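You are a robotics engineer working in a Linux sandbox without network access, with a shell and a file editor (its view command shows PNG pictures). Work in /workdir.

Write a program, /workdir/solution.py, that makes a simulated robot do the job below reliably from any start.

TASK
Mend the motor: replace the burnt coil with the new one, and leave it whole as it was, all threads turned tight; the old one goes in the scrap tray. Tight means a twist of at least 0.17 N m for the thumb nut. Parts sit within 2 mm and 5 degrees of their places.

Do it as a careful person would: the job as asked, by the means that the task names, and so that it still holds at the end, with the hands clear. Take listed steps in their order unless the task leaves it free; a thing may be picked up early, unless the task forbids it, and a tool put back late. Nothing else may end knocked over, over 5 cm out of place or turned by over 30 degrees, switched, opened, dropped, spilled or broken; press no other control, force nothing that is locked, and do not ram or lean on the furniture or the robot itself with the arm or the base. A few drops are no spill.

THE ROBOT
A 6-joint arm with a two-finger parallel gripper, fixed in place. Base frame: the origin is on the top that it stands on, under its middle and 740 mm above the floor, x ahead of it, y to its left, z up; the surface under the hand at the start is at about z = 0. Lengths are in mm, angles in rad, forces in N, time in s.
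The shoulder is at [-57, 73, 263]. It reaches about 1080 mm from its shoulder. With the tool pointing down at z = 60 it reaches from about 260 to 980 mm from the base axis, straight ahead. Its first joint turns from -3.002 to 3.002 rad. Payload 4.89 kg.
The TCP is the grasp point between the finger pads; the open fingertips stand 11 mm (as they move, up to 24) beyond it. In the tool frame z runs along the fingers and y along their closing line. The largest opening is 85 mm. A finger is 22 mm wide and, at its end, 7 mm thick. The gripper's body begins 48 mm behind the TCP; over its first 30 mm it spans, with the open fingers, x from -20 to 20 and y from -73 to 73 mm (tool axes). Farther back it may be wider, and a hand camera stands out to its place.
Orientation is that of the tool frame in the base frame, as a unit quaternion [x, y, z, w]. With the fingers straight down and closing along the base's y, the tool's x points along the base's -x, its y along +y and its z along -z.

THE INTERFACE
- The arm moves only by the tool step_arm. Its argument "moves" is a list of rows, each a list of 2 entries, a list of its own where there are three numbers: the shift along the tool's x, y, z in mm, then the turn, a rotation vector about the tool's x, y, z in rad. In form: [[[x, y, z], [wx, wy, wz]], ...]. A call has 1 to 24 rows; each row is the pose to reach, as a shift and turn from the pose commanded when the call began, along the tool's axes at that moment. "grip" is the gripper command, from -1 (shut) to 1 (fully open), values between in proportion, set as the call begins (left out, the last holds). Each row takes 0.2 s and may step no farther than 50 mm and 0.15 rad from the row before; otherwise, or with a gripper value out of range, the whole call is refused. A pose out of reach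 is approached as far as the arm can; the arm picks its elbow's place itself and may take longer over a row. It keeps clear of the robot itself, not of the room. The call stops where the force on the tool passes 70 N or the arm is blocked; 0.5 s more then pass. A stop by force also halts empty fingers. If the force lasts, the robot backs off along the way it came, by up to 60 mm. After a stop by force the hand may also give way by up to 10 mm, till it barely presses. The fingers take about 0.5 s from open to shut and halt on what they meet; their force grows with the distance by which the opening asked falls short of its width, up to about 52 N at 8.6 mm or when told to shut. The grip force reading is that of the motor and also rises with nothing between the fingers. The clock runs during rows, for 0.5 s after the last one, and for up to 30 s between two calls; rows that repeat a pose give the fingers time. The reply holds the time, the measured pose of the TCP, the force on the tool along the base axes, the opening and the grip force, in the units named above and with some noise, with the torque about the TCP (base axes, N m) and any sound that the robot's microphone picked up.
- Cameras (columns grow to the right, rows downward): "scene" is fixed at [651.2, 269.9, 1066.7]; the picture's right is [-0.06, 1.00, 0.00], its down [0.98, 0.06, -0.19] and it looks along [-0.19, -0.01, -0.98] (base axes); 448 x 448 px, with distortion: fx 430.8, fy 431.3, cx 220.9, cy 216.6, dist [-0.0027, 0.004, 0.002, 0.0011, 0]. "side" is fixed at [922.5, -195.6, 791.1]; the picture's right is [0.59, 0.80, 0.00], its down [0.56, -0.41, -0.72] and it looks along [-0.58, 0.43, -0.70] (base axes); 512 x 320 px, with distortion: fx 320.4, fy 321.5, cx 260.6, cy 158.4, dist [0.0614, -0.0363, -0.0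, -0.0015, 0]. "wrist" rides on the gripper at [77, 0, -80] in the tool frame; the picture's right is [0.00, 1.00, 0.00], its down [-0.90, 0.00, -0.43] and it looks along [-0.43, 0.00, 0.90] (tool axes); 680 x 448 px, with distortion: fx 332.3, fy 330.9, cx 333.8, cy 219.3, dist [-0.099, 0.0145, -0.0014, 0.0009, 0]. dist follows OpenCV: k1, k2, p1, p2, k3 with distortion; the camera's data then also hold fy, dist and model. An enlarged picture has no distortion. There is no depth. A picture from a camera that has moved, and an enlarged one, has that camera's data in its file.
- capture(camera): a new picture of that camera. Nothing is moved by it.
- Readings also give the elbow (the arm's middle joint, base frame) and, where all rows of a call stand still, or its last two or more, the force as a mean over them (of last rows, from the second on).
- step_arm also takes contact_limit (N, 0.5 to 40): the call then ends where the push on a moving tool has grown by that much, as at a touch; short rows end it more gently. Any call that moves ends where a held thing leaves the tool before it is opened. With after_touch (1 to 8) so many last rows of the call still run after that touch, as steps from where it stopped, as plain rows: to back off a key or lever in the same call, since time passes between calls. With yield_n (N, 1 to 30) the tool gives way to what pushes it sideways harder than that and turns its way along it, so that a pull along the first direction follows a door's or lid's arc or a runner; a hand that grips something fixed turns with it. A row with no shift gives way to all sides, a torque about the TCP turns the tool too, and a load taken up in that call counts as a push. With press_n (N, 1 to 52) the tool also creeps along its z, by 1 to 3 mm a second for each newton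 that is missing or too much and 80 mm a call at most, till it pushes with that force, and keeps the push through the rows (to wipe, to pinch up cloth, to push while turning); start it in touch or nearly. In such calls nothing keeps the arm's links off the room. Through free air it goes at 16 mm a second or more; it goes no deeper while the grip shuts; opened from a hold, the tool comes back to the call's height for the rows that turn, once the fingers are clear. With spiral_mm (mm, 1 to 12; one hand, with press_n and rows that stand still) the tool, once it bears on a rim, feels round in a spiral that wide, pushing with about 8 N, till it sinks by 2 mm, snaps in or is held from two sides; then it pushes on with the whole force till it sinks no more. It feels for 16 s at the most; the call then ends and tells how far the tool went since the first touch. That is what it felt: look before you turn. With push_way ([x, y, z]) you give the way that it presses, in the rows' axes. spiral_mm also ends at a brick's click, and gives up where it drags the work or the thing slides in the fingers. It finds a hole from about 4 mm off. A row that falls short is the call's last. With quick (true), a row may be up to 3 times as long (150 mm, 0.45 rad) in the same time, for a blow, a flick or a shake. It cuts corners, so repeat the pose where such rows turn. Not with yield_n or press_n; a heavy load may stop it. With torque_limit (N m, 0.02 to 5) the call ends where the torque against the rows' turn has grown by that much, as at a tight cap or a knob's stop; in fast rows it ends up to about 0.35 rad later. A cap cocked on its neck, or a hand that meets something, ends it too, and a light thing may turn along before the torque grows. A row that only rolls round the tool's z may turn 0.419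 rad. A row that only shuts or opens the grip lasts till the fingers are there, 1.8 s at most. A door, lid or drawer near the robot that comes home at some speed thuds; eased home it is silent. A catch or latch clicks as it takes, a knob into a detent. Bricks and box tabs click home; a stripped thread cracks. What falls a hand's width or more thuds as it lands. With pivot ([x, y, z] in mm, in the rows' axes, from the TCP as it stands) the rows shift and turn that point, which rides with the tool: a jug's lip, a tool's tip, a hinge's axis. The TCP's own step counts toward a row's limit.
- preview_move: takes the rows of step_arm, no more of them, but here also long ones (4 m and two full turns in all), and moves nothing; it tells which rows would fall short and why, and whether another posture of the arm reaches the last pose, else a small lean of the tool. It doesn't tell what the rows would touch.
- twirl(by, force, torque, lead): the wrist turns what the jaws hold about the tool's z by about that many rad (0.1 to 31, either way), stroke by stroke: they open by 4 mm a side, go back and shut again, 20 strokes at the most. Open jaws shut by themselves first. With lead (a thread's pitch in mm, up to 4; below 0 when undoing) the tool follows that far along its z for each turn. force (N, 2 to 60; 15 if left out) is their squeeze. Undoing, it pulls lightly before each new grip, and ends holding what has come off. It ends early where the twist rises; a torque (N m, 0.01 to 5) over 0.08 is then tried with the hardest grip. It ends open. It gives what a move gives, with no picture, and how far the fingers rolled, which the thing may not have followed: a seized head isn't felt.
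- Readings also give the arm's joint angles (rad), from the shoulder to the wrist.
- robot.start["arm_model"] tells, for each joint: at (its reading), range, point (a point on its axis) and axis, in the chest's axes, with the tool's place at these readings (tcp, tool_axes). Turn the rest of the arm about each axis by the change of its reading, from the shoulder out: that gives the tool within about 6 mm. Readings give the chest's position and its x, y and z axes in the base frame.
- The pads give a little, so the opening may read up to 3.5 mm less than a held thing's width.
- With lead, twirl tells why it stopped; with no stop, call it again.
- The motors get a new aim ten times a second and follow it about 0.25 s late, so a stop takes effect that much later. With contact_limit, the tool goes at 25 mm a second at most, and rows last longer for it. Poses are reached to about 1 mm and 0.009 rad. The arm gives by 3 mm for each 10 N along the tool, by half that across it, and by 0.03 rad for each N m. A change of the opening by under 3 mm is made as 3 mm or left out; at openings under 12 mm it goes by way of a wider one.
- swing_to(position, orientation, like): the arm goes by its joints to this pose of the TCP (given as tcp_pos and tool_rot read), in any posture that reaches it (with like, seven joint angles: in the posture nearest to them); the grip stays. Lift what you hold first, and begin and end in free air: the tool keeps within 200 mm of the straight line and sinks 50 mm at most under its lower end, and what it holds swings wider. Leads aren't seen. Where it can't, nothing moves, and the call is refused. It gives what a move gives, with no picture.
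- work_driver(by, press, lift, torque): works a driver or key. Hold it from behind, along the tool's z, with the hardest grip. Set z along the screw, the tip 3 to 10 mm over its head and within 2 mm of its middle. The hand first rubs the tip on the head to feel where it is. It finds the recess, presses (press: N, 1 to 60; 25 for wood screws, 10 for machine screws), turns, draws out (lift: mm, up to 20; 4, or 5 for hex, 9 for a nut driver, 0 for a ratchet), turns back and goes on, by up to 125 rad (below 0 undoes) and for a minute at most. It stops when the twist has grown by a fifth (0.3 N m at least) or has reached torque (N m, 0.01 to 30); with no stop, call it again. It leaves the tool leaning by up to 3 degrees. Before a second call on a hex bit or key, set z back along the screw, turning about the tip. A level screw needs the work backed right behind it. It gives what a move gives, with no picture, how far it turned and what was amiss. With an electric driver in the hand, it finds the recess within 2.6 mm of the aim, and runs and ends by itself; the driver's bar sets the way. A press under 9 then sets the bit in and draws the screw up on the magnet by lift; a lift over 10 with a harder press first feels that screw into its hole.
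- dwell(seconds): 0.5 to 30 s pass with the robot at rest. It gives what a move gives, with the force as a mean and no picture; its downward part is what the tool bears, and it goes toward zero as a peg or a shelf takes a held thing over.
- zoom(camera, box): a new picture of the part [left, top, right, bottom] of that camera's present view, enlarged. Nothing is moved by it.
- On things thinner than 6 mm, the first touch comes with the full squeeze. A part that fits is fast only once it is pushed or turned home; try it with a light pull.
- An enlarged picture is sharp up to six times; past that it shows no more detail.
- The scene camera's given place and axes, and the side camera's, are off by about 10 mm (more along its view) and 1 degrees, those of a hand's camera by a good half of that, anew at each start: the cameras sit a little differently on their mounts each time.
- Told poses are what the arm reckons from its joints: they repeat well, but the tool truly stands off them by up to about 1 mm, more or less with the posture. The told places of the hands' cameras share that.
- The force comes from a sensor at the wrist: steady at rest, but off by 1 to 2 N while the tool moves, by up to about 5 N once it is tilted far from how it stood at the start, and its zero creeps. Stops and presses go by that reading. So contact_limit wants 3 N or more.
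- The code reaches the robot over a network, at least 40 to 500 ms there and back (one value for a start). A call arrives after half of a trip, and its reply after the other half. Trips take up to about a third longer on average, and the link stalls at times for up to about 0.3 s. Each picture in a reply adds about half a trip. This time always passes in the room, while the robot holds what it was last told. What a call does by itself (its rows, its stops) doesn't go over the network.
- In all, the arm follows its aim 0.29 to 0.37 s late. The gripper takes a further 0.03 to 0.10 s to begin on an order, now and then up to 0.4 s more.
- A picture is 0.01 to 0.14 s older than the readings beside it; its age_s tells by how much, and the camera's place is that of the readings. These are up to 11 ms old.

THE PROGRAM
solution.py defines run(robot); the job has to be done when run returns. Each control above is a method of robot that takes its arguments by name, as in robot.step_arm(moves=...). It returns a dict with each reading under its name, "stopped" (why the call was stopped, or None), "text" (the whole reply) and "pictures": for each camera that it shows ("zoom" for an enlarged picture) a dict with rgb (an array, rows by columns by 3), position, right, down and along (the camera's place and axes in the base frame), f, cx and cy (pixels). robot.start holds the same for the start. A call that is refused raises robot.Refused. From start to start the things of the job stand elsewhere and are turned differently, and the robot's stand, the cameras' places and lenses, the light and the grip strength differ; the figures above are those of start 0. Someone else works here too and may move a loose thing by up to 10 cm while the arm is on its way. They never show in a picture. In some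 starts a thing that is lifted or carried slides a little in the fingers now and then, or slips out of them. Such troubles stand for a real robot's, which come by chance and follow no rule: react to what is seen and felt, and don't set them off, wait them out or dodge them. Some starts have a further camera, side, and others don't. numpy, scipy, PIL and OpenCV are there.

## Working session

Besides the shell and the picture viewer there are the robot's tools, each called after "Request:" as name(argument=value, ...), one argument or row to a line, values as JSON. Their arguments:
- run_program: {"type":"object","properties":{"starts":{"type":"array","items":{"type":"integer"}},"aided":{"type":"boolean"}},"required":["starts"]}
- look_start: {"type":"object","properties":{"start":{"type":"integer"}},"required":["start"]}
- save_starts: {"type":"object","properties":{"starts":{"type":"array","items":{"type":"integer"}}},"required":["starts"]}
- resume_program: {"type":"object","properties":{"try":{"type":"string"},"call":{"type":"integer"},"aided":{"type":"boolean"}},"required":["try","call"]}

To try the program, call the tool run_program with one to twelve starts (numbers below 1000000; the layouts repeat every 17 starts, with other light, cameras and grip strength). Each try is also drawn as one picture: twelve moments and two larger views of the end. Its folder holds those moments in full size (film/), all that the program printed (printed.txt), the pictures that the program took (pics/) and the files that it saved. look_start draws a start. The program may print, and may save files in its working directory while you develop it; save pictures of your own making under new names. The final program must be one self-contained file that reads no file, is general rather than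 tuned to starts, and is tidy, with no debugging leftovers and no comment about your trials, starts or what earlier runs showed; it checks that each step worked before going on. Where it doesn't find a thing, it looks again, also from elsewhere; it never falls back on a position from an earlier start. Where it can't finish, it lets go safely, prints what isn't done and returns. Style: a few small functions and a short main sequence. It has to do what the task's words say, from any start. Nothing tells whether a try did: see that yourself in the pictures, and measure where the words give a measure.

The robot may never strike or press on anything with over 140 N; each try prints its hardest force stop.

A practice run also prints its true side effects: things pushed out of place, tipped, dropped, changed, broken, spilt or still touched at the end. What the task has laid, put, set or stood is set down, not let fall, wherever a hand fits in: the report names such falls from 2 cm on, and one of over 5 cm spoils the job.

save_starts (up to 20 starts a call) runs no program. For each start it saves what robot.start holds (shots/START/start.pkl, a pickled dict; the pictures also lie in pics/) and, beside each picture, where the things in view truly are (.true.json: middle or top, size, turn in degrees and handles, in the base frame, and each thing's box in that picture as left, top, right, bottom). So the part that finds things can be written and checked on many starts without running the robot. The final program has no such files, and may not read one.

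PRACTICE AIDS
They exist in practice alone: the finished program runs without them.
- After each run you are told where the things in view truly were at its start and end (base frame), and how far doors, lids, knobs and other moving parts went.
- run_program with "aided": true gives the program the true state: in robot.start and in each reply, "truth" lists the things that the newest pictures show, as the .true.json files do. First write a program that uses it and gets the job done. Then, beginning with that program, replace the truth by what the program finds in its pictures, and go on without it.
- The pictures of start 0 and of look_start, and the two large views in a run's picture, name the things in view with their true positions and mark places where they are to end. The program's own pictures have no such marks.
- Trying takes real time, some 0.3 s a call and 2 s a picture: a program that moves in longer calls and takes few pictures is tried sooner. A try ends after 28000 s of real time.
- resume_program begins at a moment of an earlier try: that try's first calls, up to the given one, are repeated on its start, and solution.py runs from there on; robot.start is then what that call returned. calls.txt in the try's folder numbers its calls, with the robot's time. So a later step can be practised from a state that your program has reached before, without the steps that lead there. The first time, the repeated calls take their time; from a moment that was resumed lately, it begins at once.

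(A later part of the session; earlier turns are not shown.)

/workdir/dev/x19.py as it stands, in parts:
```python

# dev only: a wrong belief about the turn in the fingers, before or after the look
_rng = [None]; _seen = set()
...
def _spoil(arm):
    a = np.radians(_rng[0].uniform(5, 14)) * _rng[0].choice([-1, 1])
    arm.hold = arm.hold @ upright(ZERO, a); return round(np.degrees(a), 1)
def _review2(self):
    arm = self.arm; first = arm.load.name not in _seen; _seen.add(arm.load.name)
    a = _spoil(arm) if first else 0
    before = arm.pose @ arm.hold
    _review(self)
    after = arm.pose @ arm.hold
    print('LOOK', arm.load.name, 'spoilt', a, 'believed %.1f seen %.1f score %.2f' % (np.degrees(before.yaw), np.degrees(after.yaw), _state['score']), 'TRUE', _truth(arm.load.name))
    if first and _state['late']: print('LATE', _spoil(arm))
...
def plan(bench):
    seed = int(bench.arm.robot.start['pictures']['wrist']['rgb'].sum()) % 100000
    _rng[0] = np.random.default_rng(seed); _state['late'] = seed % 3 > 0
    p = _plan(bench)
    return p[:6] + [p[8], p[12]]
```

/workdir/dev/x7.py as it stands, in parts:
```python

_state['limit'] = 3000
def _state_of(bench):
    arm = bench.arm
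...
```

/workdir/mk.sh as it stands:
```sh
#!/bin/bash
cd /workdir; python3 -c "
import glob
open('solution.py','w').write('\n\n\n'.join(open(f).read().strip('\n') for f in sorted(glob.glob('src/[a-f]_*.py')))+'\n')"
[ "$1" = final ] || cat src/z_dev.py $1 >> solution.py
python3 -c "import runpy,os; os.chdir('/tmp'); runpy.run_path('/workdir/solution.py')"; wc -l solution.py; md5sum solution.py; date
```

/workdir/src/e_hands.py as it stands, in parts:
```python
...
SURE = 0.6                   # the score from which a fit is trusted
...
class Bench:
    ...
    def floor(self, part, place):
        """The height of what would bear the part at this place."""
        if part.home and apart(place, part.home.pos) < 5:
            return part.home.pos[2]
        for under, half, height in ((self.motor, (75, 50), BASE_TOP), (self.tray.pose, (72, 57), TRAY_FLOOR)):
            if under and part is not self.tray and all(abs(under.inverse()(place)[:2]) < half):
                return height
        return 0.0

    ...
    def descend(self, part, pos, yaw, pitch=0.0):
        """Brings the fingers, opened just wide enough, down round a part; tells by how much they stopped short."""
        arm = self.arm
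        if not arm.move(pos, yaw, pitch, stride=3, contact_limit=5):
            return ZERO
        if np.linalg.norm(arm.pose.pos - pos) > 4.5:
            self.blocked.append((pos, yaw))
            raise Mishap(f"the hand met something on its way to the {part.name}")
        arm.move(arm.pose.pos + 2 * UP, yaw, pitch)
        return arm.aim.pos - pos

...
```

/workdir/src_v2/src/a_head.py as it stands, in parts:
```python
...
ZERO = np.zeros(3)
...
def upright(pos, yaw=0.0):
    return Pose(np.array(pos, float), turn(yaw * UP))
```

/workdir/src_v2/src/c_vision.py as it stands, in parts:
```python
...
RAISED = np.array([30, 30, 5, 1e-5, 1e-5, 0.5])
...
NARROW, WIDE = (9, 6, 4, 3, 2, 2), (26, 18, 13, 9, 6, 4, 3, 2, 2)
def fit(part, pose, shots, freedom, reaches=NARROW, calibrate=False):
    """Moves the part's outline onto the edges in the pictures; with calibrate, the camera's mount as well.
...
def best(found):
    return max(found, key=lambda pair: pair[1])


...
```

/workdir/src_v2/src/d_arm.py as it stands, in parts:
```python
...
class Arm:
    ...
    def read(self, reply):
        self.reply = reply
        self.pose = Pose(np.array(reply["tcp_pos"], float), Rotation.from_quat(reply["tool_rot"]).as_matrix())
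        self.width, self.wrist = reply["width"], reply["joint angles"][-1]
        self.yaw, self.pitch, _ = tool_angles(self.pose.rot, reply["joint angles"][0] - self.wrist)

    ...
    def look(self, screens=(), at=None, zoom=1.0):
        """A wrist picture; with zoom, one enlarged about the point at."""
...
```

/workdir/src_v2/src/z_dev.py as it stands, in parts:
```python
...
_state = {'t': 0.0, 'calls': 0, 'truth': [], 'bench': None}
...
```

View /tmp/m.png

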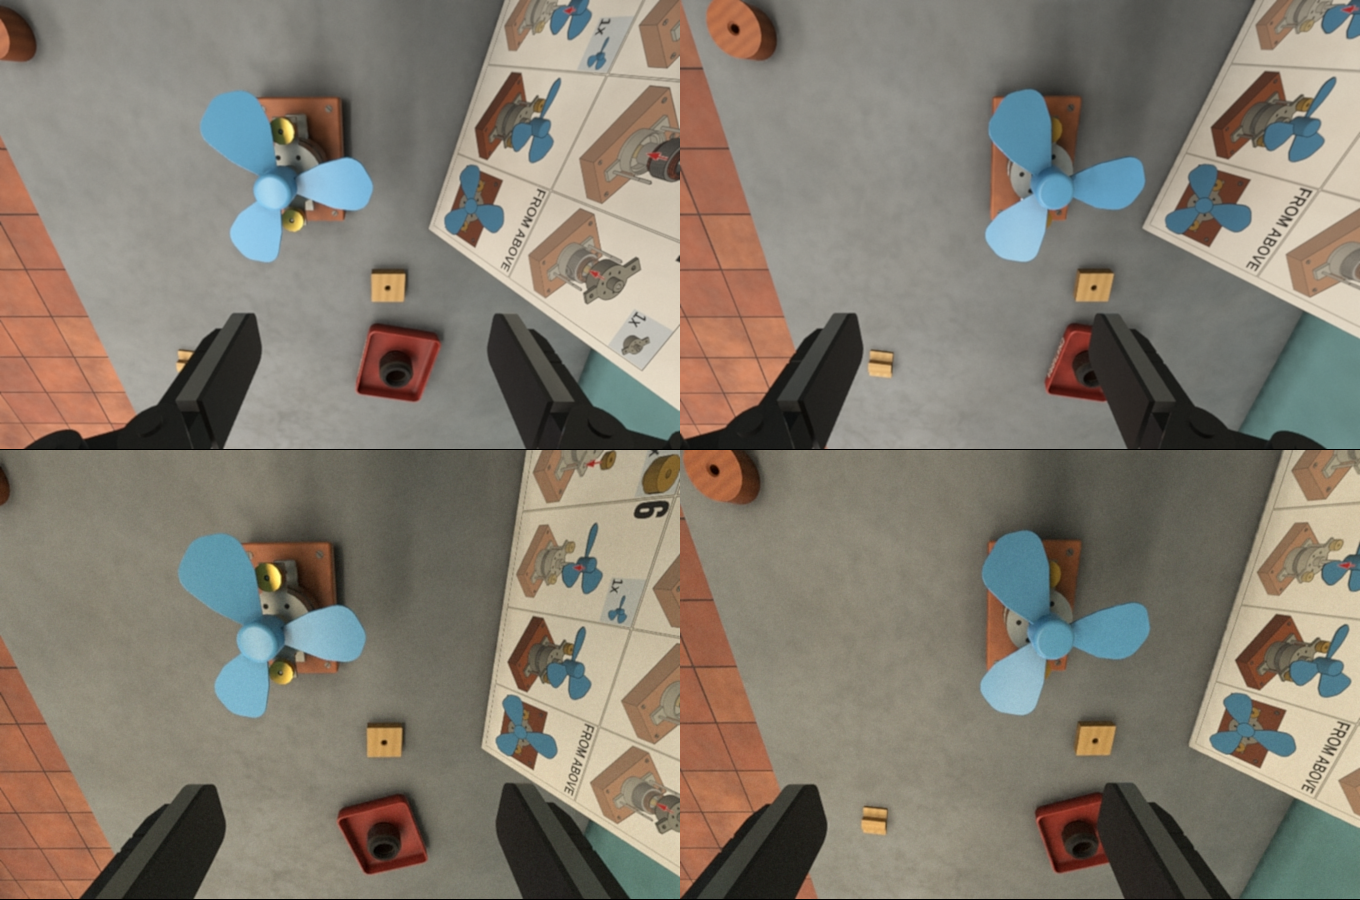

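Request:
run_program(
  starts=[1035,1012,1013,1014,1015,1016,1017,1019,1020,1023,1025,1029],
  aided=true,
)

```text
start 1035: the program ran to its end; ended at 396 s after 200 calls; force stops 0; side effects: none; picture: runs/069_start1035/film.png
truly, at the start (base frame, mm): new coil middle [327.0, 75.0, 20.0], turned 76.0 degrees; motor cover middle [300.0, 200.0, 81.0], turned 0.0 degrees; thumb nut middle [254.0, 200.0, 93.0], turned 0.0 degrees; thumb nut middle [346.0, 200.0, 93.0], turned 0.0 degrees; fan propeller middle [299.0, 214.0, 134.0], turned 0.0 degrees; burnt coil middle [300.0, 200.0, 58.0], turned 0.0 degrees; motor scrap top [565.0, 184.0, 4.0], turned -88.0 degrees; washer rest middle [660.0, -40.0, 7.0], turned -9.0 degrees
truly, at the end (base frame, mm): new coil middle [327.0, 75.0, 20.0], turned 76.0 degrees; motor cover middle [300.0, 200.0, 81.0], turned 0.0 degrees; thumb nut middle [435.0, 200.0, 8.0], turned -67.0 degrees; thumb nut middle [430.0, 130.0, 8.0], turned -113.0 degrees; fan propeller middle [299.0, 214.0, 134.0], turned 1.0 degrees; burnt coil middle [300.0, 200.0, 58.0], turned 0.0 degrees; motor scrap top [565.0, 184.0, 4.0], turned -88.0 degrees; rotor stand middle [490.0, 310.0, 8.0], turned 0.0 degrees; scrap tray middle [565.0, 184.0, 13.0], turned -88.0 degrees; fan motor leaflet middle [179.0, 433.0, 133.0], turned 8.0 degrees
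LOOK cover spoilt 9.3 believed 9.1 seen -0.4 score 0.80 TRUE [300.0, 200.0, 164.0] tilt 0 yaw 0.0 z [146.0, 182.0]
SEAT cover True [0.29 0.82 0.1 ] tilt 0.0 yaw 0.1 TRUE [300.0, 201.0, 81.0] tilt 0 yaw 0.0 z [63.0, 98.0]
LOOK propeller spoilt -10.2 believed -39.8 seen -29.5 score 0.85 TRUE [298.0, 214.0, 165.0] tilt 1 yaw 0.0 z [146.0, 184.0]
SEAT propeller True [0.17 0.16 0.  ] tilt 0.0 yaw 0.0 TRUE [299.0, 214.0, 134.0] tilt 0 yaw 1.0 z [116.0, 152.0]
The motor is mended.

start 1012: the program ran to its end; ended at 858 s after 428 calls; force stops 0; side effects: none; picture: runs/069_start1012/film.png
truly, at the start (base frame, mm): new coil middle [610.0, 62.0, 20.0], turned 176.0 degrees; motor cover middle [400.0, 200.0, 81.0], turned 0.0 degrees; thumb nut middle [354.0, 200.0, 93.0], turned 0.0 degrees; thumb nut middle [446.0, 200.0, 93.0], turned 0.0 degrees; fan propeller middle [399.0, 214.0, 134.0], turned 0.0 degrees; burnt coil middle [400.0, 200.0, 58.0], turned 0.0 degrees; motor scrap top [784.0, 310.0, 4.0], turned 18.0 degrees; fan motor leaflet middle [396.0, 551.0, 133.0], turned 1.0 degrees
truly, at the end (base frame, mm): new coil middle [610.0, 62.0, 20.0], turned 176.0 degrees; motor cover middle [400.0, 200.0, 100.0], turned -9.0 degrees; thumb nut middle [541.0, 200.0, 8.0], turned -67.0 degrees; thumb nut middle [520.0, 115.0, 8.0], turned -112.0 degrees; fan propeller middle [399.0, 213.0, 135.0], turned 0.0 degrees; burnt coil middle [400.0, 200.0, 58.0], turned 0.0 degrees; motor scrap top [784.0, 310.0, 4.0], turned 18.0 degrees; rotor stand middle [590.0, 310.0, 8.0], turned 0.0 degrees; fan motor leaflet middle [396.0, 551.0, 133.0], turned 1.0 degrees; pivot block middle [260.0, -120.0, 15.0], turned -14.0 degrees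; scrap tray middle [784.0, 310.0, 13.0], turned 18.0 degrees
Trouble: the cover slipped out of the fingers.
LOOK cover spoilt -10.5 believed -10.8 seen -0.2 score 0.83 TRUE [399.0, 200.0, 164.0] tilt 0 yaw 0.0 z [146.0, 182.0]
LATE 5.2
SEAT cover True [-0.1  -0.02  0.1 ] tilt 0.0 yaw -0.7 TRUE [400.0, 200.0, 81.0] tilt 0 yaw -1.0 z [63.0, 98.0]
LOOK propeller spoilt -13.5 believed -43.4 seen -29.9 score 0.92 TRUE [398.0, 213.0, 165.0] tilt 0 yaw 0.0 z [147.0, 183.0]
LATE -12.1
SEAT propeller False [ 0.22 -0.53  0.  ] tilt 0.0 yaw 12.0 TRUE [396.0, 213.0, 134.0] tilt 0 yaw 12.0 z [116.0, 152.0]
Trouble: the propeller does not sit in its place.
LOOK propeller spoilt 0 believed -30.0 seen -29.7 score 0.87 TRUE [399.0, 213.0, 165.0] tilt 0 yaw 0.0 z [146.0, 183.0]
Trouble: the propeller has not snapped onto the shaft.
LOOK propeller spoilt 0 believed -30.6 seen -30.3 score 0.87 TRUE [399.0, 214.0, 165.0] tilt 0 yaw 0.0 z [146.0, 184.0]
Trouble: the propeller has not snapped onto the shaft.
LOOK propeller spoilt 0 believed -31.4 seen -30.9 score 0.85 TRUE [399.0, 214.0, 165.0] tilt 0 yaw -1.0 z [147.0, 183.0]
Trouble: the propeller has not snapped onto the shaft.
LOOK propeller spoilt 0 believed -30.0 seen -29.9 score 0.87 TRUE [399.0, 214.0, 166.0] tilt 0 yaw 0.0 z [148.0, 184.0]
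Trouble: the propeller has not snapped onto the shaft.
LOOK propeller spoilt 0 believed -31.2 seen -30.9 score 0.90 TRUE [399.0, 214.0, 165.0] tilt 0 yaw -1.0 z [147.0, 184.0]
Trouble: the propeller has not snapped onto the shaft.
LOOK propeller spoilt 0 believed -29.4 seen -28.2 score 0.85 TRUE [399.0, 214.0, 166.0] tilt 0 yaw 2.0 z [148.0, 184.0]
Trouble: the propeller has not snapped onto the shaft.
LOOK propeller spoilt 0 believed -31.0 seen -30.7 score 0.88 TRUE [399.0, 214.0, 165.0] tilt 0 yaw -1.0 z [147.0, 184.0]
Trouble: the propeller has not snapped onto the shaft.
Not done: fitting the propeller.

start 1013: the program ran to its end; ended at 989 s after 446 calls; force stops 0; side effects: none; picture: runs/069_start1013/film.png
truly, at the start (base frame, mm): new coil middle [680.0, 120.0, 20.0], turned -68.0 degrees; motor cover middle [498.0, 151.0, 81.0], turned 0.0 degrees; thumb nut middle [452.0, 151.0, 93.0], turned 0.0 degrees; thumb nut middle [544.0, 151.0, 93.0], turned 0.0 degrees; fan propeller middle [497.0, 165.0, 134.0], turned 0.0 degrees; burnt coil middle [498.0, 151.0, 58.0], turned 0.0 degrees; motor scrap top [880.0, 231.0, 4.0], turned -18.0 degrees; pivot block middle [358.0, -169.0, 15.0], turned -14.0 degrees
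truly, at the end (base frame, mm): new coil middle [680.0, 120.0, 20.0], turned -68.0 degrees; motor cover middle [498.0, 151.0, 81.0], turned -23.0 degrees; thumb nut middle [622.0, 66.0, 8.0], turned -113.0 degrees; thumb nut middle [417.0, 46.0, 8.0], turned -113.0 degrees; fan propeller middle [496.0, 165.0, 134.0], turned 2.0 degrees; burnt coil middle [498.0, 151.0, 58.0], turned 1.0 degrees; motor scrap top [880.0, 231.0, 4.0], turned -18.0 degrees; rotor stand middle [688.0, 261.0, 8.0], turned 0.0 degrees; pivot block middle [358.0, -169.0, 15.0], turned -14.0 degrees; fan motor leaflet middle [497.0, 454.0, 133.0], turned 8.0 degrees
LOOK cover spoilt -13.1 believed -13.1 seen -0.1 score 0.80 TRUE [498.0, 151.0, 164.0] tilt 0 yaw 0.0 z [147.0, 182.0]
LATE -13.6
SEAT cover False [ 0.39 -1.28  0.1 ] tilt 0.0 yaw 20.5 TRUE [498.0, 149.0, 81.0] tilt 0 yaw 20.0 z [63.0, 98.0]
Trouble: the cover does not sit in its place.
LOOK cover spoilt 0 believed -0.1 seen 0.9 score 0.67 TRUE [498.0, 150.0, 165.0] tilt 0 yaw 1.0 z [147.0, 182.0]
SEAT cover True [ 0.47 -0.25  0.1 ] tilt 0.0 yaw -0.0 TRUE [498.0, 151.0, 81.0] tilt 0 yaw 0.0 z [63.0, 98.0]
LOOK propeller spoilt 13.9 believed -16.3 seen -30.0 score 0.87 TRUE [496.0, 165.0, 164.0] tilt 0 yaw 0.0 z [146.0, 183.0]
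LATE -11.1
SEAT propeller False [ 0.54 -0.1   0.  ] tilt 0.0 yaw 10.6 TRUE [494.0, 164.0, 134.0] tilt 0 yaw 11.0 z [116.0, 152.0]
Trouble: the propeller does not sit in its place.
LOOK propeller spoilt 0 believed -30.2 seen -30.1 score 0.94 TRUE [497.0, 165.0, 165.0] tilt 1 yaw 0.0 z [146.0, 184.0]
Trouble: the propeller has not snapped onto the shaft.
LOOK propeller spoilt 0 believed -30.2 seen -29.9 score 0.90 TRUE [496.0, 164.0, 166.0] tilt 0 yaw 0.0 z [147.0, 184.0]
Trouble: the propeller has not snapped onto the shaft.
LOOK propeller spoilt 0 believed -29.9 seen -29.7 score 0.83 TRUE [496.0, 164.0, 166.0] tilt 0 yaw 0.0 z [147.0, 184.0]
Trouble: the propeller has not snapped onto the shaft.
LOOK propeller spoilt 0 believed -30.1 seen -29.9 score 0.78 TRUE [496.0, 165.0, 166.0] tilt 0 yaw 0.0 z [147.0, 184.0]
Trouble: the propeller has not snapped onto the shaft.
LOOK propeller spoilt 0 believed -30.0 seen -29.8 score 0.86 TRUE [496.0, 165.0, 166.0] tilt 0 yaw 0.0 z [148.0, 184.0]
Trouble: the propeller has not snapped onto the shaft.
LOOK propeller spoilt 0 believed -30.4 seen -30.1 score 0.84 TRUE [496.0, 164.0, 165.0] tilt 0 yaw 0.0 z [146.0, 184.0]
Trouble: the propeller has not snapped onto the shaft.
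LOOK propeller spoilt 0 believed -28.9 seen -29.0 score 0.83 TRUE [496.0, 165.0, 164.0] tilt 0 yaw 1.0 z [146.0, 183.0]
SEAT propeller True [0.14 0.06 0.  ] tilt 0.0 yaw 1.9 TRUE [496.0, 165.0, 134.0] tilt 0 yaw 2.0 z [116.0, 152.0]
The motor is mended.

start 1014: the program ran to its end; ended at 649 s after 330 calls; force stops 0; side effects: none; picture: runs/069_start1014/film.png
truly, at the start (base frame, mm): new coil middle [504.0, 97.0, 20.0], turned -35.0 degrees; motor cover middle [498.0, 251.0, 81.0], turned 0.0 degrees; thumb nut middle [452.0, 251.0, 93.0], turned 0.0 degrees; thumb nut middle [544.0, 251.0, 93.0], turned 0.0 degrees; fan propeller middle [496.0, 265.0, 134.0], turned 0.0 degrees; burnt coil middle [498.0, 251.0, 58.0], turned 0.0 degrees; motor scrap top [794.0, 199.0, 4.0], turned 8.0 degrees; pivot block middle [358.0, -69.0, 15.0], turned -14.0 degrees
truly, at the end (base frame, mm): new coil middle [504.0, 97.0, 20.0], turned -35.0 degrees; motor cover middle [498.0, 251.0, 100.0], turned 6.0 degrees; thumb nut middle [577.0, 146.0, 8.0], turned -111.0 degrees; thumb nut middle [637.0, 251.0, 8.0], turned -66.0 degrees; fan propeller middle [496.0, 265.0, 135.0], turned 2.0 degrees; burnt coil middle [498.0, 251.0, 58.0], turned 1.0 degrees; motor scrap top [794.0, 199.0, 4.0], turned 8.0 degrees; rotor stand middle [688.0, 361.0, 8.0], turned 0.0 degrees; fan motor leaflet middle [403.0, 523.0, 133.0], turned 10.0 degrees; pivot block middle [358.0, -69.0, 15.0], turned -14.0 degrees; scrap tray middle [794.0, 199.0, 13.0], turned 8.0 degrees
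LOOK cover spoilt 5.1 believed 5.1 seen 0.0 score 0.80 TRUE [498.0, 251.0, 164.0] tilt 0 yaw 0.0 z [147.0, 182.0]
LATE -13.9
SEAT cover False [-1.35 -0.31  0.1 ] tilt 0.0 yaw 18.7 TRUE [496.0, 250.0, 81.0] tilt 0 yaw 19.0 z [63.0, 98.0]
Trouble: the cover does not sit in its place.
LOOK cover spoilt 0 believed 0.2 seen 1.5 score 0.71 TRUE [499.0, 251.0, 165.0] tilt 0 yaw 2.0 z [147.0, 183.0]
SEAT cover True [-0.01  0.18  0.1 ] tilt 0.0 yaw 0.7 TRUE [498.0, 251.0, 81.0] tilt 0 yaw 1.0 z [63.0, 98.0]
LOOK propeller spoilt -13.6 believed -42.6 seen -29.0 score 0.82 TRUE [495.0, 264.0, 165.0] tilt 0 yaw 1.0 z [147.0, 183.0]
LATE 6.6
SEAT propeller False [ 0.05 -0.08  0.  ] tilt 0.0 yaw -6.6 TRUE [498.0, 265.0, 134.0] tilt 0 yaw -6.0 z [116.0, 152.0]
Trouble: the propeller does not sit in its place.
LOOK propeller spoilt 0 believed -29.2 seen -29.1 score 0.82 TRUE [496.0, 264.0, 164.0] tilt 0 yaw 1.0 z [146.0, 183.0]
Trouble: the propeller has not snapped onto the shaft.
LOOK propeller spoilt 0 believed -28.9 seen -28.5 score 0.81 TRUE [496.0, 265.0, 165.0] tilt 0 yaw 1.0 z [147.0, 183.0]
Trouble: the propeller has not snapped onto the shaft.
LOOK propeller spoilt 0 believed -29.2 seen -29.0 score 0.83 TRUE [496.0, 265.0, 165.0] tilt 0 yaw 1.0 z [147.0, 183.0]
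SEAT propeller True [ 0.72 -0.07  0.  ] tilt 0.0 yaw 0.9 TRUE [496.0, 265.0, 135.0] tilt 0 yaw 2.0 z [117.0, 153.0]
The motor is mended.

start 1015: the program ran to its end; ended at 838 s after 443 calls; force stops 0; side effects: none; picture: runs/069_start1015/film.png
truly, at the start (base frame, mm): new coil middle [624.0, 271.0, 20.0], turned 59.0 degrees; motor cover middle [449.0, 250.0, 81.0], turned 0.0 degrees; thumb nut middle [403.0, 250.0, 93.0], turned 0.0 degrees; thumb nut middle [495.0, 250.0, 93.0], turned 0.0 degrees; fan propeller middle [447.0, 264.0, 134.0], turned 0.0 degrees; motor scrap top [832.0, 242.0, 4.0], turned 37.0 degrees; washer rest middle [809.0, 10.0, 7.0], turned -9.0 degrees; scrap tray middle [832.0, 242.0, 13.0], turned 37.0 degrees
truly, at the end (base frame, mm): new coil middle [624.0, 271.0, 20.0], turned 59.0 degrees; motor cover middle [450.0, 250.0, 100.0], turned -10.0 degrees; thumb nut middle [574.0, 171.0, 8.0], turned -113.0 degrees; thumb nut middle [370.0, 136.0, 8.0], turned -113.0 degrees; fan propeller middle [449.0, 264.0, 135.0], turned 0.0 degrees; motor scrap top [832.0, 242.0, 4.0], turned 37.0 degrees; rotor stand middle [639.0, 360.0, 8.0], turned 0.0 degrees; pivot block middle [309.0, -70.0, 15.0], turned -14.0 degrees
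LOOK cover spoilt 7.9 believed 7.8 seen -0.0 score 0.80 TRUE [449.0, 251.0, 164.0] tilt 0 yaw 0.0 z [147.0, 182.0]
LATE -11.6
SEAT cover False [1.41 0.6  0.1 ] tilt 0.0 yaw 19.6 TRUE [450.0, 250.0, 81.0] tilt 0 yaw 20.0 z [63.0, 98.0]
Trouble: the cover does not sit in its place.
LOOK cover spoilt 0 believed -0.2 seen 0.8 score 0.64 TRUE [448.0, 251.0, 165.0] tilt 0 yaw 1.0 z [147.0, 182.0]
SEAT cover True [-0.15  0.35  0.1 ] tilt 0.0 yaw 0.2 TRUE [448.0, 250.0, 81.0] tilt 0 yaw 0.0 z [63.0, 98.0]
LOOK propeller spoilt -12.2 believed -42.2 seen -29.8 score 0.89 TRUE [446.0, 265.0, 164.0] tilt 0 yaw 0.0 z [146.0, 182.0]
LATE -10.9
SEAT propeller False [0.19 0.28 0.  ] tilt 0.0 yaw 10.5 TRUE [445.0, 264.0, 134.0] tilt 0 yaw 11.0 z [116.0, 152.0]
Trouble: the propeller does not sit in its place.
LOOK propeller spoilt 0 believed -30.1 seen -29.9 score 0.93 TRUE [447.0, 264.0, 165.0] tilt 0 yaw 0.0 z [147.0, 183.0]
Trouble: the propeller has not snapped onto the shaft.
LOOK propeller spoilt 0 believed -30.2 seen -30.0 score 0.80 TRUE [447.0, 264.0, 166.0] tilt 1 yaw 0.0 z [147.0, 185.0]
Trouble: the propeller has not snapped onto the shaft.
LOOK propeller spoilt 0 believed -30.2 seen -29.5 score 0.68 TRUE [446.0, 265.0, 166.0] tilt 1 yaw 0.0 z [146.0, 185.0]
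Trouble: the propeller has not snapped onto the shaft.
LOOK propeller spoilt 0 believed -32.3 seen -31.9 score 0.81 TRUE [447.0, 264.0, 165.0] tilt 1 yaw -2.0 z [147.0, 184.0]
Trouble: the propeller has not snapped onto the shaft.
LOOK propeller spoilt 0 believed -30.4 seen -30.1 score 0.86 TRUE [447.0, 265.0, 166.0] tilt 0 yaw 0.0 z [148.0, 184.0]
Trouble: the propeller has not snapped onto the shaft.
LOOK propeller spoilt 0 believed -28.9 seen -28.2 score 0.88 TRUE [446.0, 265.0, 165.0] tilt 0 yaw 2.0 z [147.0, 184.0]
Trouble: the propeller has not snapped onto the shaft.
LOOK propeller spoilt 0 believed -30.4 seen -29.9 score 0.89 TRUE [447.0, 265.0, 165.0] tilt 0 yaw 0.0 z [147.0, 184.0]
SEAT propeller True [1.41 0.74 0.  ] tilt 0.0 yaw 0.1 TRUE [449.0, 264.0, 135.0] tilt 1 yaw 0.0 z [116.0, 154.0]
The motor is mended.

start 1016: the program ran to its end; ended at 789 s after 478 calls; force stops 0; side effects: none; picture: runs/069_start1016/film.png
truly, at the start (base frame, mm): new coil middle [512.0, 58.0, 20.0], turned -63.0 degrees; motor cover middle [350.0, 250.0, 81.0], turned 0.0 degrees; thumb nut middle [304.0, 250.0, 93.0], turned 0.0 degrees; thumb nut middle [396.0, 250.0, 93.0], turned 0.0 degrees; fan propeller middle [349.0, 264.0, 134.0], turned 0.0 degrees; burnt coil middle [350.0, 250.0, 58.0], turned 0.0 degrees; motor scrap top [614.0, 185.0, 4.0], turned -177.0 degrees; rotor stand middle [540.0, 360.0, 8.0], turned 0.0 degrees
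truly, at the end (base frame, mm): new coil middle [512.0, 58.0, 20.0], turned -63.0 degrees; motor cover middle [350.0, 249.0, 100.0], turned 13.0 degrees; thumb nut middle [485.0, 250.0, 8.0], turned -67.0 degrees; thumb nut middle [480.0, 184.0, 8.0], turned -112.0 degrees; fan propeller middle [349.0, 263.0, 135.0], turned -1.0 degrees; burnt coil middle [350.0, 250.0, 58.0], turned 0.0 degrees; motor scrap top [614.0, 185.0, 4.0], turned -177.0 degrees; rotor stand middle [540.0, 360.0, 8.0], turned 0.0 degrees; fan motor leaflet middle [277.0, 560.0, 133.0], turned 11.0 degrees; scrap tray middle [614.0, 185.0, 13.0], turned -177.0 degrees; pivot block middle [210.0, -70.0, 15.0], turned -14.0 degrees
Trouble: the cover slipped out of the fingers.
LOOK cover spoilt 5.1 believed 5.1 seen 0.1 score 0.81 TRUE [350.0, 250.0, 165.0] tilt 0 yaw 0.0 z [147.0, 183.0]
LATE 5.6
SEAT cover True [0.28 0.67 0.1 ] tilt 0.0 yaw -0.0 TRUE [350.0, 250.0, 81.0] tilt 0 yaw 0.0 z [63.0, 98.0]
Trouble: the propeller is not where it was.
LOOK propeller spoilt 11.3 believed -19.9 seen -31.1 score 0.83 TRUE [348.0, 265.0, 165.0] tilt 0 yaw -1.0 z [146.0, 183.0]
LATE 8.9
SEAT propeller False [-0.24  0.21  0.  ] tilt 0.0 yaw -9.0 TRUE [351.0, 264.0, 134.0] tilt 0 yaw -10.0 z [116.0, 152.0]
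Trouble: the propeller does not sit in its place.
LOOK propeller spoilt 0 believed -31.0 seen -30.7 score 0.79 TRUE [348.0, 263.0, 165.0] tilt 0 yaw -1.0 z [146.0, 184.0]
Trouble: the propeller has not snapped onto the shaft.
LOOK propeller spoilt 0 believed -31.1 seen -30.9 score 0.86 TRUE [349.0, 263.0, 166.0] tilt 0 yaw -1.0 z [147.0, 184.0]
Trouble: the propeller has not snapped onto the shaft.
LOOK propeller spoilt 0 believed -31.1 seen -30.9 score 0.83 TRUE [349.0, 263.0, 165.0] tilt 1 yaw -1.0 z [147.0, 184.0]
Trouble: the propeller has not snapped onto the shaft.
LOOK propeller spoilt 0 believed -30.9 seen -30.7 score 0.85 TRUE [348.0, 264.0, 166.0] tilt 0 yaw -1.0 z [147.0, 184.0]
Trouble: the propeller has not snapped onto the shaft.
LOOK propeller spoilt 0 believed -31.1 seen -31.2 score 0.76 TRUE [348.0, 264.0, 166.0] tilt 1 yaw -1.0 z [147.0, 185.0]
Trouble: the propeller has not snapped onto the shaft.
LOOK propeller spoilt 0 believed -31.0 seen -30.9 score 0.87 TRUE [349.0, 264.0, 166.0] tilt 0 yaw -1.0 z [148.0, 184.0]
Trouble: the propeller has not snapped onto the shaft.
Not done: fitting the propeller.

start 1017: the program ran to its end; ended at 436 s after 197 calls; force stops 0; side effects: none; picture: runs/069_start1017/film.png
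truly, at the start (base frame, mm): new coil middle [513.0, 111.0, 20.0], turned -18.0 degrees; motor cover middle [350.0, 200.0, 81.0], turned 0.0 degrees; thumb nut middle [304.0, 200.0, 93.0], turned 0.0 degrees; thumb nut middle [396.0, 200.0, 93.0], turned 0.0 degrees; fan propeller middle [349.0, 214.0, 134.0], turned 0.0 degrees; burnt coil middle [350.0, 200.0, 58.0], turned 0.0 degrees; motor scrap top [722.0, 211.0, 4.0], turned 4.0 degrees; fan motor leaflet middle [489.0, 549.0, 133.0], turned -1.0 degrees; rotor stand middle [540.0, 310.0, 8.0], turned 0.0 degrees
truly, at the end (base frame, mm): new coil middle [513.0, 111.0, 20.0], turned -18.0 degrees; motor cover middle [351.0, 200.0, 81.0], turned 0.0 degrees; thumb nut middle [491.0, 200.0, 8.0], turned -67.0 degrees; thumb nut middle [581.0, 186.0, 8.0], turned -67.0 degrees; fan propeller middle [349.0, 214.0, 134.0], turned 0.0 degrees; burnt coil middle [350.0, 200.0, 58.0], turned 0.0 degrees; motor scrap top [722.0, 211.0, 4.0], turned 4.0 degrees; rotor stand middle [540.0, 310.0, 8.0], turned 0.0 degrees; pivot block middle [210.0, -120.0, 15.0], turned -14.0 degrees
LOOK cover spoilt 8.2 believed 8.1 seen -0.1 score 0.82 TRUE [349.0, 199.0, 164.0] tilt 0 yaw 0.0 z [146.0, 182.0]
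SEAT cover True [-0.55  0.54  0.1 ] tilt 0.0 yaw 0.1 TRUE [350.0, 200.0, 81.0] tilt 0 yaw 0.0 z [63.0, 98.0]
LOOK propeller spoilt -13.6 believed -43.6 seen -29.8 score 0.82 TRUE [347.0, 214.0, 165.0] tilt 0 yaw 0.0 z [147.0, 184.0]
SEAT propeller True [0.24 0.28 0.  ] tilt 0.0 yaw -0.1 TRUE [349.0, 214.0, 134.0] tilt 0 yaw 0.0 z [116.0, 152.0]
The motor is mended.

start 1019: the program ran to its end; ended at 846 s after 444 calls; force stops 0; side effects: none; picture: runs/069_start1019/film.png
truly, at the start (base frame, mm): new coil middle [644.0, 224.0, 20.0], turned -114.0 degrees; motor cover middle [500.0, 200.0, 81.0], turned 0.0 degrees; thumb nut middle [454.0, 200.0, 93.0], turned 0.0 degrees; thumb nut middle [546.0, 200.0, 93.0], turned 0.0 degrees; fan propeller middle [499.0, 214.0, 134.0], turned 0.0 degrees; burnt coil middle [500.0, 200.0, 58.0], turned 0.0 degrees; motor scrap top [847.0, 320.0, 4.0], turned 15.0 degrees; fan motor leaflet middle [439.0, 479.0, 133.0], turned 8.0 degrees
truly, at the end (base frame, mm): new coil middle [644.0, 224.0, 20.0], turned -114.0 degrees; motor cover middle [500.0, 200.0, 100.0], turned 11.0 degrees; thumb nut middle [625.0, 120.0, 8.0], turned -94.0 degrees; thumb nut middle [425.0, 91.0, 8.0], turned -100.0 degrees; fan propeller middle [499.0, 213.0, 135.0], turned 1.0 degrees; burnt coil middle [500.0, 200.0, 58.0], turned 1.0 degrees; motor scrap top [847.0, 320.0, 4.0], turned 15.0 degrees; rotor stand middle [690.0, 310.0, 8.0], turned 0.0 degrees; fan motor leaflet middle [439.0, 479.0, 133.0], turned 8.0 degrees; pivot block middle [360.0, -120.0, 15.0], turned -14.0 degrees; scrap tray middle [847.0, 320.0, 13.0], turned 15.0 degrees
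LOOK cover spoilt -11.0 believed -11.2 seen 0.0 score 0.78 TRUE [500.0, 200.0, 165.0] tilt 0 yaw 0.0 z [147.0, 182.0]
LATE -11.7
SEAT cover False [0.84 0.45 0.1 ] tilt 0.0 yaw 18.5 TRUE [501.0, 200.0, 81.0] tilt 0 yaw 18.0 z [63.0, 98.0]
Trouble: the cover does not sit in its place.
LOOK cover spoilt 0 believed 0.1 seen 3.8 score 0.64 TRUE [500.0, 200.0, 165.0] tilt 0 yaw 4.0 z [148.0, 183.0]
SEAT cover True [0.21 0.49 0.1 ] tilt 0.0 yaw -0.1 TRUE [500.0, 200.0, 81.0] tilt 0 yaw 0.0 z [63.0, 98.0]
LOOK propeller spoilt -10.2 believed -39.4 seen -29.3 score 0.86 TRUE [498.0, 214.0, 165.0] tilt 0 yaw 1.0 z [147.0, 184.0]
LATE 13.7
SEAT propeller False [0.38 0.05 0.  ] tilt 0.0 yaw -13.5 TRUE [502.0, 214.0, 134.0] tilt 0 yaw -13.0 z [116.0, 152.0]
Trouble: the propeller does not sit in its place.
LOOK propeller spoilt 0 believed -29.3 seen -28.9 score 0.73 TRUE [498.0, 215.0, 165.0] tilt 0 yaw 1.0 z [146.0, 184.0]
Trouble: the propeller has not snapped onto the shaft.
LOOK propeller spoilt 0 believed -29.2 seen -28.6 score 0.72 TRUE [498.0, 214.0, 166.0] tilt 1 yaw 1.0 z [147.0, 185.0]
Trouble: the propeller has not snapped onto the shaft.
LOOK propeller spoilt 0 believed -29.5 seen -29.1 score 0.82 TRUE [499.0, 214.0, 165.0] tilt 1 yaw 1.0 z [146.0, 185.0]
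Trouble: the propeller has not snapped onto the shaft.
LOOK propeller spoilt 0 believed -29.2 seen -28.8 score 0.80 TRUE [498.0, 215.0, 166.0] tilt 0 yaw 1.0 z [147.0, 184.0]
Trouble: the propeller has not snapped onto the shaft.
LOOK propeller spoilt 0 believed -29.6 seen -29.4 score 0.82 TRUE [499.0, 214.0, 165.0] tilt 0 yaw 1.0 z [147.0, 183.0]
Trouble: the propeller has not snapped onto the shaft.
LOOK propeller spoilt 0 believed -31.3 seen -31.0 score 0.82 TRUE [499.0, 214.0, 165.0] tilt 0 yaw -1.0 z [147.0, 184.0]
Trouble: the propeller has not snapped onto the shaft.
LOOK propeller spoilt 0 believed -29.1 seen -28.6 score 0.84 TRUE [498.0, 215.0, 165.0] tilt 0 yaw 1.0 z [147.0, 184.0]
Trouble: the propeller has not snapped onto the shaft.
Not done: fitting the propeller.

start 1020: the program ran to its end; ended at 821 s after 433 calls; force stops 0; side effects: none; picture: runs/069_start1020/film.png
truly, at the start (base frame, mm): new coil middle [461.0, 218.0, 20.0], turned 20.0 degrees; motor cover middle [300.0, 200.0, 81.0], turned 0.0 degrees; thumb nut middle [254.0, 200.0, 93.0], turned 0.0 degrees; thumb nut middle [346.0, 200.0, 93.0], turned 0.0 degrees; fan propeller middle [299.0, 214.0, 134.0], turned 0.0 degrees; burnt coil middle [300.0, 200.0, 58.0], turned 0.0 degrees; motor scrap top [699.0, 188.0, 4.0], turned -34.0 degrees; washer rest middle [660.0, -40.0, 7.0], turned -9.0 degrees
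truly, at the end (base frame, mm): new coil middle [461.0, 218.0, 20.0], turned 20.0 degrees; motor cover middle [300.0, 198.0, 100.0], turned 12.0 degrees; thumb nut middle [431.0, 149.0, 8.0], turned -66.0 degrees; thumb nut middle [506.0, 150.0, 8.0], turned -112.0 degrees; fan propeller middle [299.0, 211.0, 136.0], turned 0.0 degrees; burnt coil middle [300.0, 200.0, 58.0], turned 0.0 degrees; motor scrap top [699.0, 188.0, 4.0], turned -34.0 degrees; rotor stand middle [490.0, 310.0, 8.0], turned 0.0 degrees; fan motor leaflet middle [252.0, 496.0, 133.0], turned -10.0 degrees; pivot block middle [160.0, -120.0, 15.0], turned -14.0 degrees; scrap tray middle [699.0, 188.0, 13.0], turned -34.0 degrees
LOOK cover spoilt -13.1 believed -13.3 seen -13.3 score 0.30 TRUE [300.0, 199.0, 164.0] tilt 0 yaw 5.0 z [147.0, 182.0]
LATE 7.4
SEAT cover False [1.6  1.26 0.1 ] tilt 0.0 yaw 20.9 TRUE [301.0, 201.0, 81.0] tilt 0 yaw 21.0 z [63.0, 98.0]
Trouble: the cover does not sit in its place.
LOOK cover spoilt 0 believed -0.0 seen 1.3 score 0.64 TRUE [300.0, 200.0, 165.0] tilt 0 yaw 1.0 z [147.0, 182.0]
SEAT cover True [ 0.41 -0.24  0.1 ] tilt 0.0 yaw -0.1 TRUE [300.0, 200.0, 81.0] tilt 0 yaw 0.0 z [63.0, 98.0]
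LOOK propeller spoilt -9.2 believed -39.0 seen -29.9 score 0.83 TRUE [297.0, 213.0, 165.0] tilt 0 yaw 0.0 z [146.0, 184.0]
LATE 9.7
SEAT propeller False [ 0.51 -0.11  0.  ] tilt 0.0 yaw -9.6 TRUE [301.0, 214.0, 134.0] tilt 0 yaw -9.0 z [116.0, 152.0]
Trouble: the propeller does not sit in its place.
LOOK propeller spoilt 0 believed -30.1 seen -30.0 score 0.78 TRUE [298.0, 213.0, 165.0] tilt 0 yaw 0.0 z [146.0, 184.0]
Trouble: the propeller has not snapped onto the shaft.
LOOK propeller spoilt 0 believed -30.7 seen -30.7 score 0.81 TRUE [299.0, 214.0, 166.0] tilt 0 yaw -1.0 z [147.0, 184.0]
Trouble: the propeller has not snapped onto the shaft.
LOOK propeller spoilt 0 believed -30.0 seen -30.0 score 0.81 TRUE [299.0, 213.0, 165.0] tilt 0 yaw 0.0 z [147.0, 184.0]
Trouble: the propeller has not snapped onto the shaft.
LOOK propeller spoilt 0 believed -29.9 seen -29.9 score 0.82 TRUE [298.0, 213.0, 166.0] tilt 0 yaw 0.0 z [147.0, 185.0]
Trouble: the propeller has not snapped onto the shaft.
LOOK propeller spoilt 0 believed -29.1 seen -29.3 score 0.80 TRUE [298.0, 213.0, 166.0] tilt 1 yaw 1.0 z [147.0, 185.0]
Trouble: the propeller has not snapped onto the shaft.
LOOK propeller spoilt 0 believed -29.9 seen -29.5 score 0.79 TRUE [299.0, 213.0, 165.0] tilt 0 yaw 0.0 z [147.0, 183.0]
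Trouble: the propeller has not snapped onto the shaft.
LOOK propeller spoilt 0 believed -29.4 seen -29.5 score 0.78 TRUE [298.0, 213.0, 166.0] tilt 0 yaw 0.0 z [148.0, 184.0]
Trouble: the propeller has not snapped onto the shaft.
Not done: fitting the propeller.

start 1023: the program ran to its end; ended at 376 s after 199 calls; force stops 0; side effects: none; picture: runs/069_start1023/film.png
truly, at the start (base frame, mm): new coil middle [528.0, 122.0, 20.0], turned -177.0 degrees; motor cover middle [350.0, 200.0, 81.0], turned 0.0 degrees; thumb nut middle [304.0, 200.0, 93.0], turned 0.0 degrees; thumb nut middle [396.0, 200.0, 93.0], turned 0.0 degrees; fan propeller middle [349.0, 214.0, 134.0], turned 0.0 degrees; burnt coil middle [350.0, 200.0, 58.0], turned 0.0 degrees; motor scrap top [701.0, 248.0, 4.0], turned -13.0 degrees; washer rest middle [710.0, -40.0, 7.0], turned -9.0 degrees
truly, at the end (base frame, mm): new coil middle [528.0, 122.0, 20.0], turned -177.0 degrees; motor cover middle [350.0, 200.0, 81.0], turned 0.0 degrees; thumb nut middle [489.0, 204.0, 8.0], turned -67.0 degrees; thumb nut middle [460.0, 129.0, 8.0], turned -113.0 degrees; fan propeller middle [349.0, 214.0, 134.0], turned 0.0 degrees; burnt coil middle [350.0, 200.0, 58.0], turned 0.0 degrees; motor scrap top [701.0, 248.0, 4.0], turned -13.0 degrees; rotor stand middle [540.0, 310.0, 8.0], turned 0.0 degrees; pivot block middle [210.0, -120.0, 15.0], turned -14.0 degrees
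LOOK cover spoilt -12.4 believed -12.4 seen 0.0 score 0.78 TRUE [350.0, 200.0, 164.0] tilt 0 yaw 0.0 z [146.0, 182.0]
SEAT cover True [0.48 0.15 0.1 ] tilt 0.0 yaw 0.1 TRUE [350.0, 200.0, 81.0] tilt 0 yaw 0.0 z [63.0, 98.0]
LOOK propeller spoilt -5.6 believed -35.6 seen -29.9 score 0.87 TRUE [347.0, 213.0, 164.0] tilt 0 yaw 0.0 z [146.0, 183.0]
SEAT propeller True [ 0.46 -0.33  0.  ] tilt 0.0 yaw 0.1 TRUE [349.0, 214.0, 134.0] tilt 0 yaw 0.0 z [116.0, 152.0]
The motor is mended.

start 1025: the program ran to its end; ended at 431 s after 226 calls; force stops 0; side effects: none; picture: runs/069_start1025/film.png
truly, at the start (base frame, mm): new coil middle [599.0, 79.0, 20.0], turned -1.0 degrees; motor cover middle [400.0, 250.0, 81.0], turned 0.0 degrees; thumb nut middle [354.0, 250.0, 93.0], turned 0.0 degrees; thumb nut middle [446.0, 250.0, 93.0], turned 0.0 degrees; fan propeller middle [399.0, 264.0, 134.0], turned 0.0 degrees; burnt coil middle [400.0, 250.0, 58.0], turned 0.0 degrees; motor scrap top [595.0, 202.0, 4.0], turned 0.0 degrees; fan motor leaflet middle [282.0, 503.0, 133.0], turned 12.0 degrees; scrap tray middle [595.0, 202.0, 13.0], turned 0.0 degrees; rotor stand middle [590.0, 360.0, 8.0], turned 0.0 degrees
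truly, at the end (base frame, mm): new coil middle [599.0, 79.0, 20.0], turned -1.0 degrees; motor cover middle [400.0, 250.0, 81.0], turned 0.0 degrees; thumb nut middle [545.0, 75.0, 8.0], turned -125.0 degrees; thumb nut middle [555.0, 0.0, 8.0], turned -113.0 degrees; fan propeller middle [399.0, 264.0, 134.0], turned 1.0 degrees; burnt coil middle [400.0, 250.0, 58.0], turned 0.0 degrees; motor scrap top [595.0, 202.0, 4.0], turned 0.0 degrees; scrap tray middle [595.0, 202.0, 13.0], turned 0.0 degrees; rotor stand middle [590.0, 360.0, 8.0], turned 0.0 degrees; fan motor leaflet middle [282.0, 503.0, 133.0], turned 12.0 degrees; pivot block middle [260.0, -70.0, 15.0], turned -14.0 degrees
Trouble: the thumb nut slipped out of the fingers.
LOOK cover spoilt -6.0 believed -6.4 seen -0.3 score 0.81 TRUE [401.0, 250.0, 164.0] tilt 0 yaw 0.0 z [147.0, 182.0]
SEAT cover True [0.2  0.21 0.1 ] tilt 0.0 yaw -0.1 TRUE [400.0, 250.0, 81.0] tilt 0 yaw 0.0 z [63.0, 98.0]
LOOK propeller spoilt 10.8 believed -18.7 seen -29.3 score 0.87 TRUE [399.0, 264.0, 165.0] tilt 0 yaw 1.0 z [147.0, 183.0]
SEAT propeller True [ 0.2  -0.11  0.  ] tilt 0.0 yaw -0.1 TRUE [399.0, 264.0, 134.0] tilt 0 yaw 1.0 z [116.0, 152.0]
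The motor is mended.

start 1029: the program ran to its end; ended at 739 s after 411 calls; force stops 0; side effects: none; picture: runs/069_start1029/film.png
truly, at the start (base frame, mm): new coil middle [610.0, 62.0, 20.0], turned 176.0 degrees; motor cover middle [400.0, 200.0, 81.0], turned 0.0 degrees; thumb nut middle [354.0, 200.0, 93.0], turned 0.0 degrees; thumb nut middle [446.0, 200.0, 93.0], turned 0.0 degrees; fan propeller middle [399.0, 214.0, 134.0], turned 0.0 degrees; burnt coil middle [400.0, 200.0, 58.0], turned 0.0 degrees; motor scrap top [784.0, 310.0, 4.0], turned 18.0 degrees; fan motor leaflet middle [396.0, 551.0, 133.0], turned 1.0 degrees
truly, at the end (base frame, mm): new coil middle [610.0, 62.0, 20.0], turned 176.0 degrees; motor cover middle [401.0, 200.0, 100.0], turned 14.0 degrees; thumb nut middle [540.0, 201.0, 8.0], turned -67.0 degrees; thumb nut middle [525.0, 120.0, 8.0], turned -112.0 degrees; fan propeller middle [400.0, 214.0, 135.0], turned 1.0 degrees; burnt coil middle [400.0, 200.0, 58.0], turned 0.0 degrees; motor scrap top [784.0, 310.0, 4.0], turned 18.0 degrees; rotor stand middle [590.0, 310.0, 8.0], turned 0.0 degrees; fan motor leaflet middle [396.0, 551.0, 133.0], turned 1.0 degrees; pivot block middle [260.0, -120.0, 15.0], turned -14.0 degrees; scrap tray middle [784.0, 310.0, 13.0], turned 18.0 degrees
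LOOK cover spoilt 5.7 believed 5.7 seen -0.1 score 0.84 TRUE [400.0, 201.0, 165.0] tilt 0 yaw 0.0 z [147.0, 183.0]
LATE -5.6
SEAT cover True [0.48 0.06 0.1 ] tilt 0.0 yaw -0.2 TRUE [401.0, 200.0, 81.0] tilt 0 yaw 0.0 z [63.0, 98.0]
LOOK propeller spoilt 8.4 believed -21.6 seen -29.9 score 0.77 TRUE [399.0, 214.0, 165.0] tilt 0 yaw 0.0 z [147.0, 184.0]
LATE 12.3
SEAT propeller False [ 0.44 -0.01  0.  ] tilt 0.0 yaw -12.5 TRUE [402.0, 214.0, 134.0] tilt 0 yaw -12.0 z [116.0, 152.0]
Trouble: the propeller does not sit in its place.
LOOK propeller spoilt 0 believed -29.9 seen -29.4 score 0.57 TRUE [399.0, 215.0, 165.0] tilt 1 yaw 0.0 z [146.0, 184.0]
Trouble: the propeller has not snapped onto the shaft.
LOOK propeller spoilt 0 believed -30.0 seen -29.7 score 0.76 TRUE [399.0, 214.0, 166.0] tilt 0 yaw 0.0 z [147.0, 184.0]
Trouble: the propeller has not snapped onto the shaft.
LOOK propeller spoilt 0 believed -29.7 seen -29.4 score 0.81 TRUE [398.0, 214.0, 166.0] tilt 0 yaw 1.0 z [148.0, 184.0]
Trouble: the propeller has not snapped onto the shaft.
LOOK propeller spoilt 0 believed -29.7 seen -29.4 score 0.85 TRUE [398.0, 214.0, 166.0] tilt 0 yaw 1.0 z [148.0, 184.0]
Trouble: the propeller has not snapped onto the shaft.
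LOOK propeller spoilt 0 believed -29.5 seen -29.3 score 0.68 TRUE [399.0, 214.0, 166.0] tilt 1 yaw 1.0 z [146.0, 185.0]
Trouble: the propeller has not snapped onto the shaft.
LOOK propeller spoilt 0 believed -29.7 seen -29.3 score 0.84 TRUE [398.0, 214.0, 166.0] tilt 0 yaw 1.0 z [147.0, 184.0]
Trouble: the propeller has not snapped onto the shaft.
LOOK propeller spoilt 0 believed -29.6 seen -29.4 score 0.79 TRUE [399.0, 215.0, 166.0] tilt 1 yaw 1.0 z [146.0, 185.0]
Trouble: the propeller has not snapped onto the shaft.
Not done: fitting the propeller.
```

```bash
cd /workdir; python3 - <<'EOF'
def sub(path, old, new):
    s=open(path).read(); assert s.count(old)==1, (path, old, s.count(old)); open(path,'w').write(s.replace(old,new))
sub('src/e_hands.py', '''        arm = self.arm
        seen, score = fit(arm.load, arm.pose @ arm.hold, [arm.look()], RAISED, WIDE)
        if score > SURE - 0.1:
''', '''        arm = self.arm
        held, shots = arm.pose @ arm.hold, [arm.look()]
        seen, score = best(fit(arm.load, held @ upright(ZERO, yaw), shots, RAISED, WIDE) for yaw in (-0.25, 0, 0.25))
        if score > SURE - 0.1:
''')
s=open('dev/x19.py').read()
s=s.replace("    return p[:6] + [p[8], p[12]]","    return p").replace("uniform(5, 14)","uniform(5, 20)").replace("# dev only","_state['limit'] = 3000\n# dev only")
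s=s.replace(" score %.2f' % (np.degrees(before.yaw), np.degrees(after.yaw), _state['score'])","' % (np.degrees(before.yaw), np.degrees(after.yaw))")
open('dev/x19.py','w').write(s)
EOF
./mk.sh dev/x19.py
```

```text
1375 solution.py
a5d5cad530f763847ac16557c081518d  solution.py
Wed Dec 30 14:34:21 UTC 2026
```

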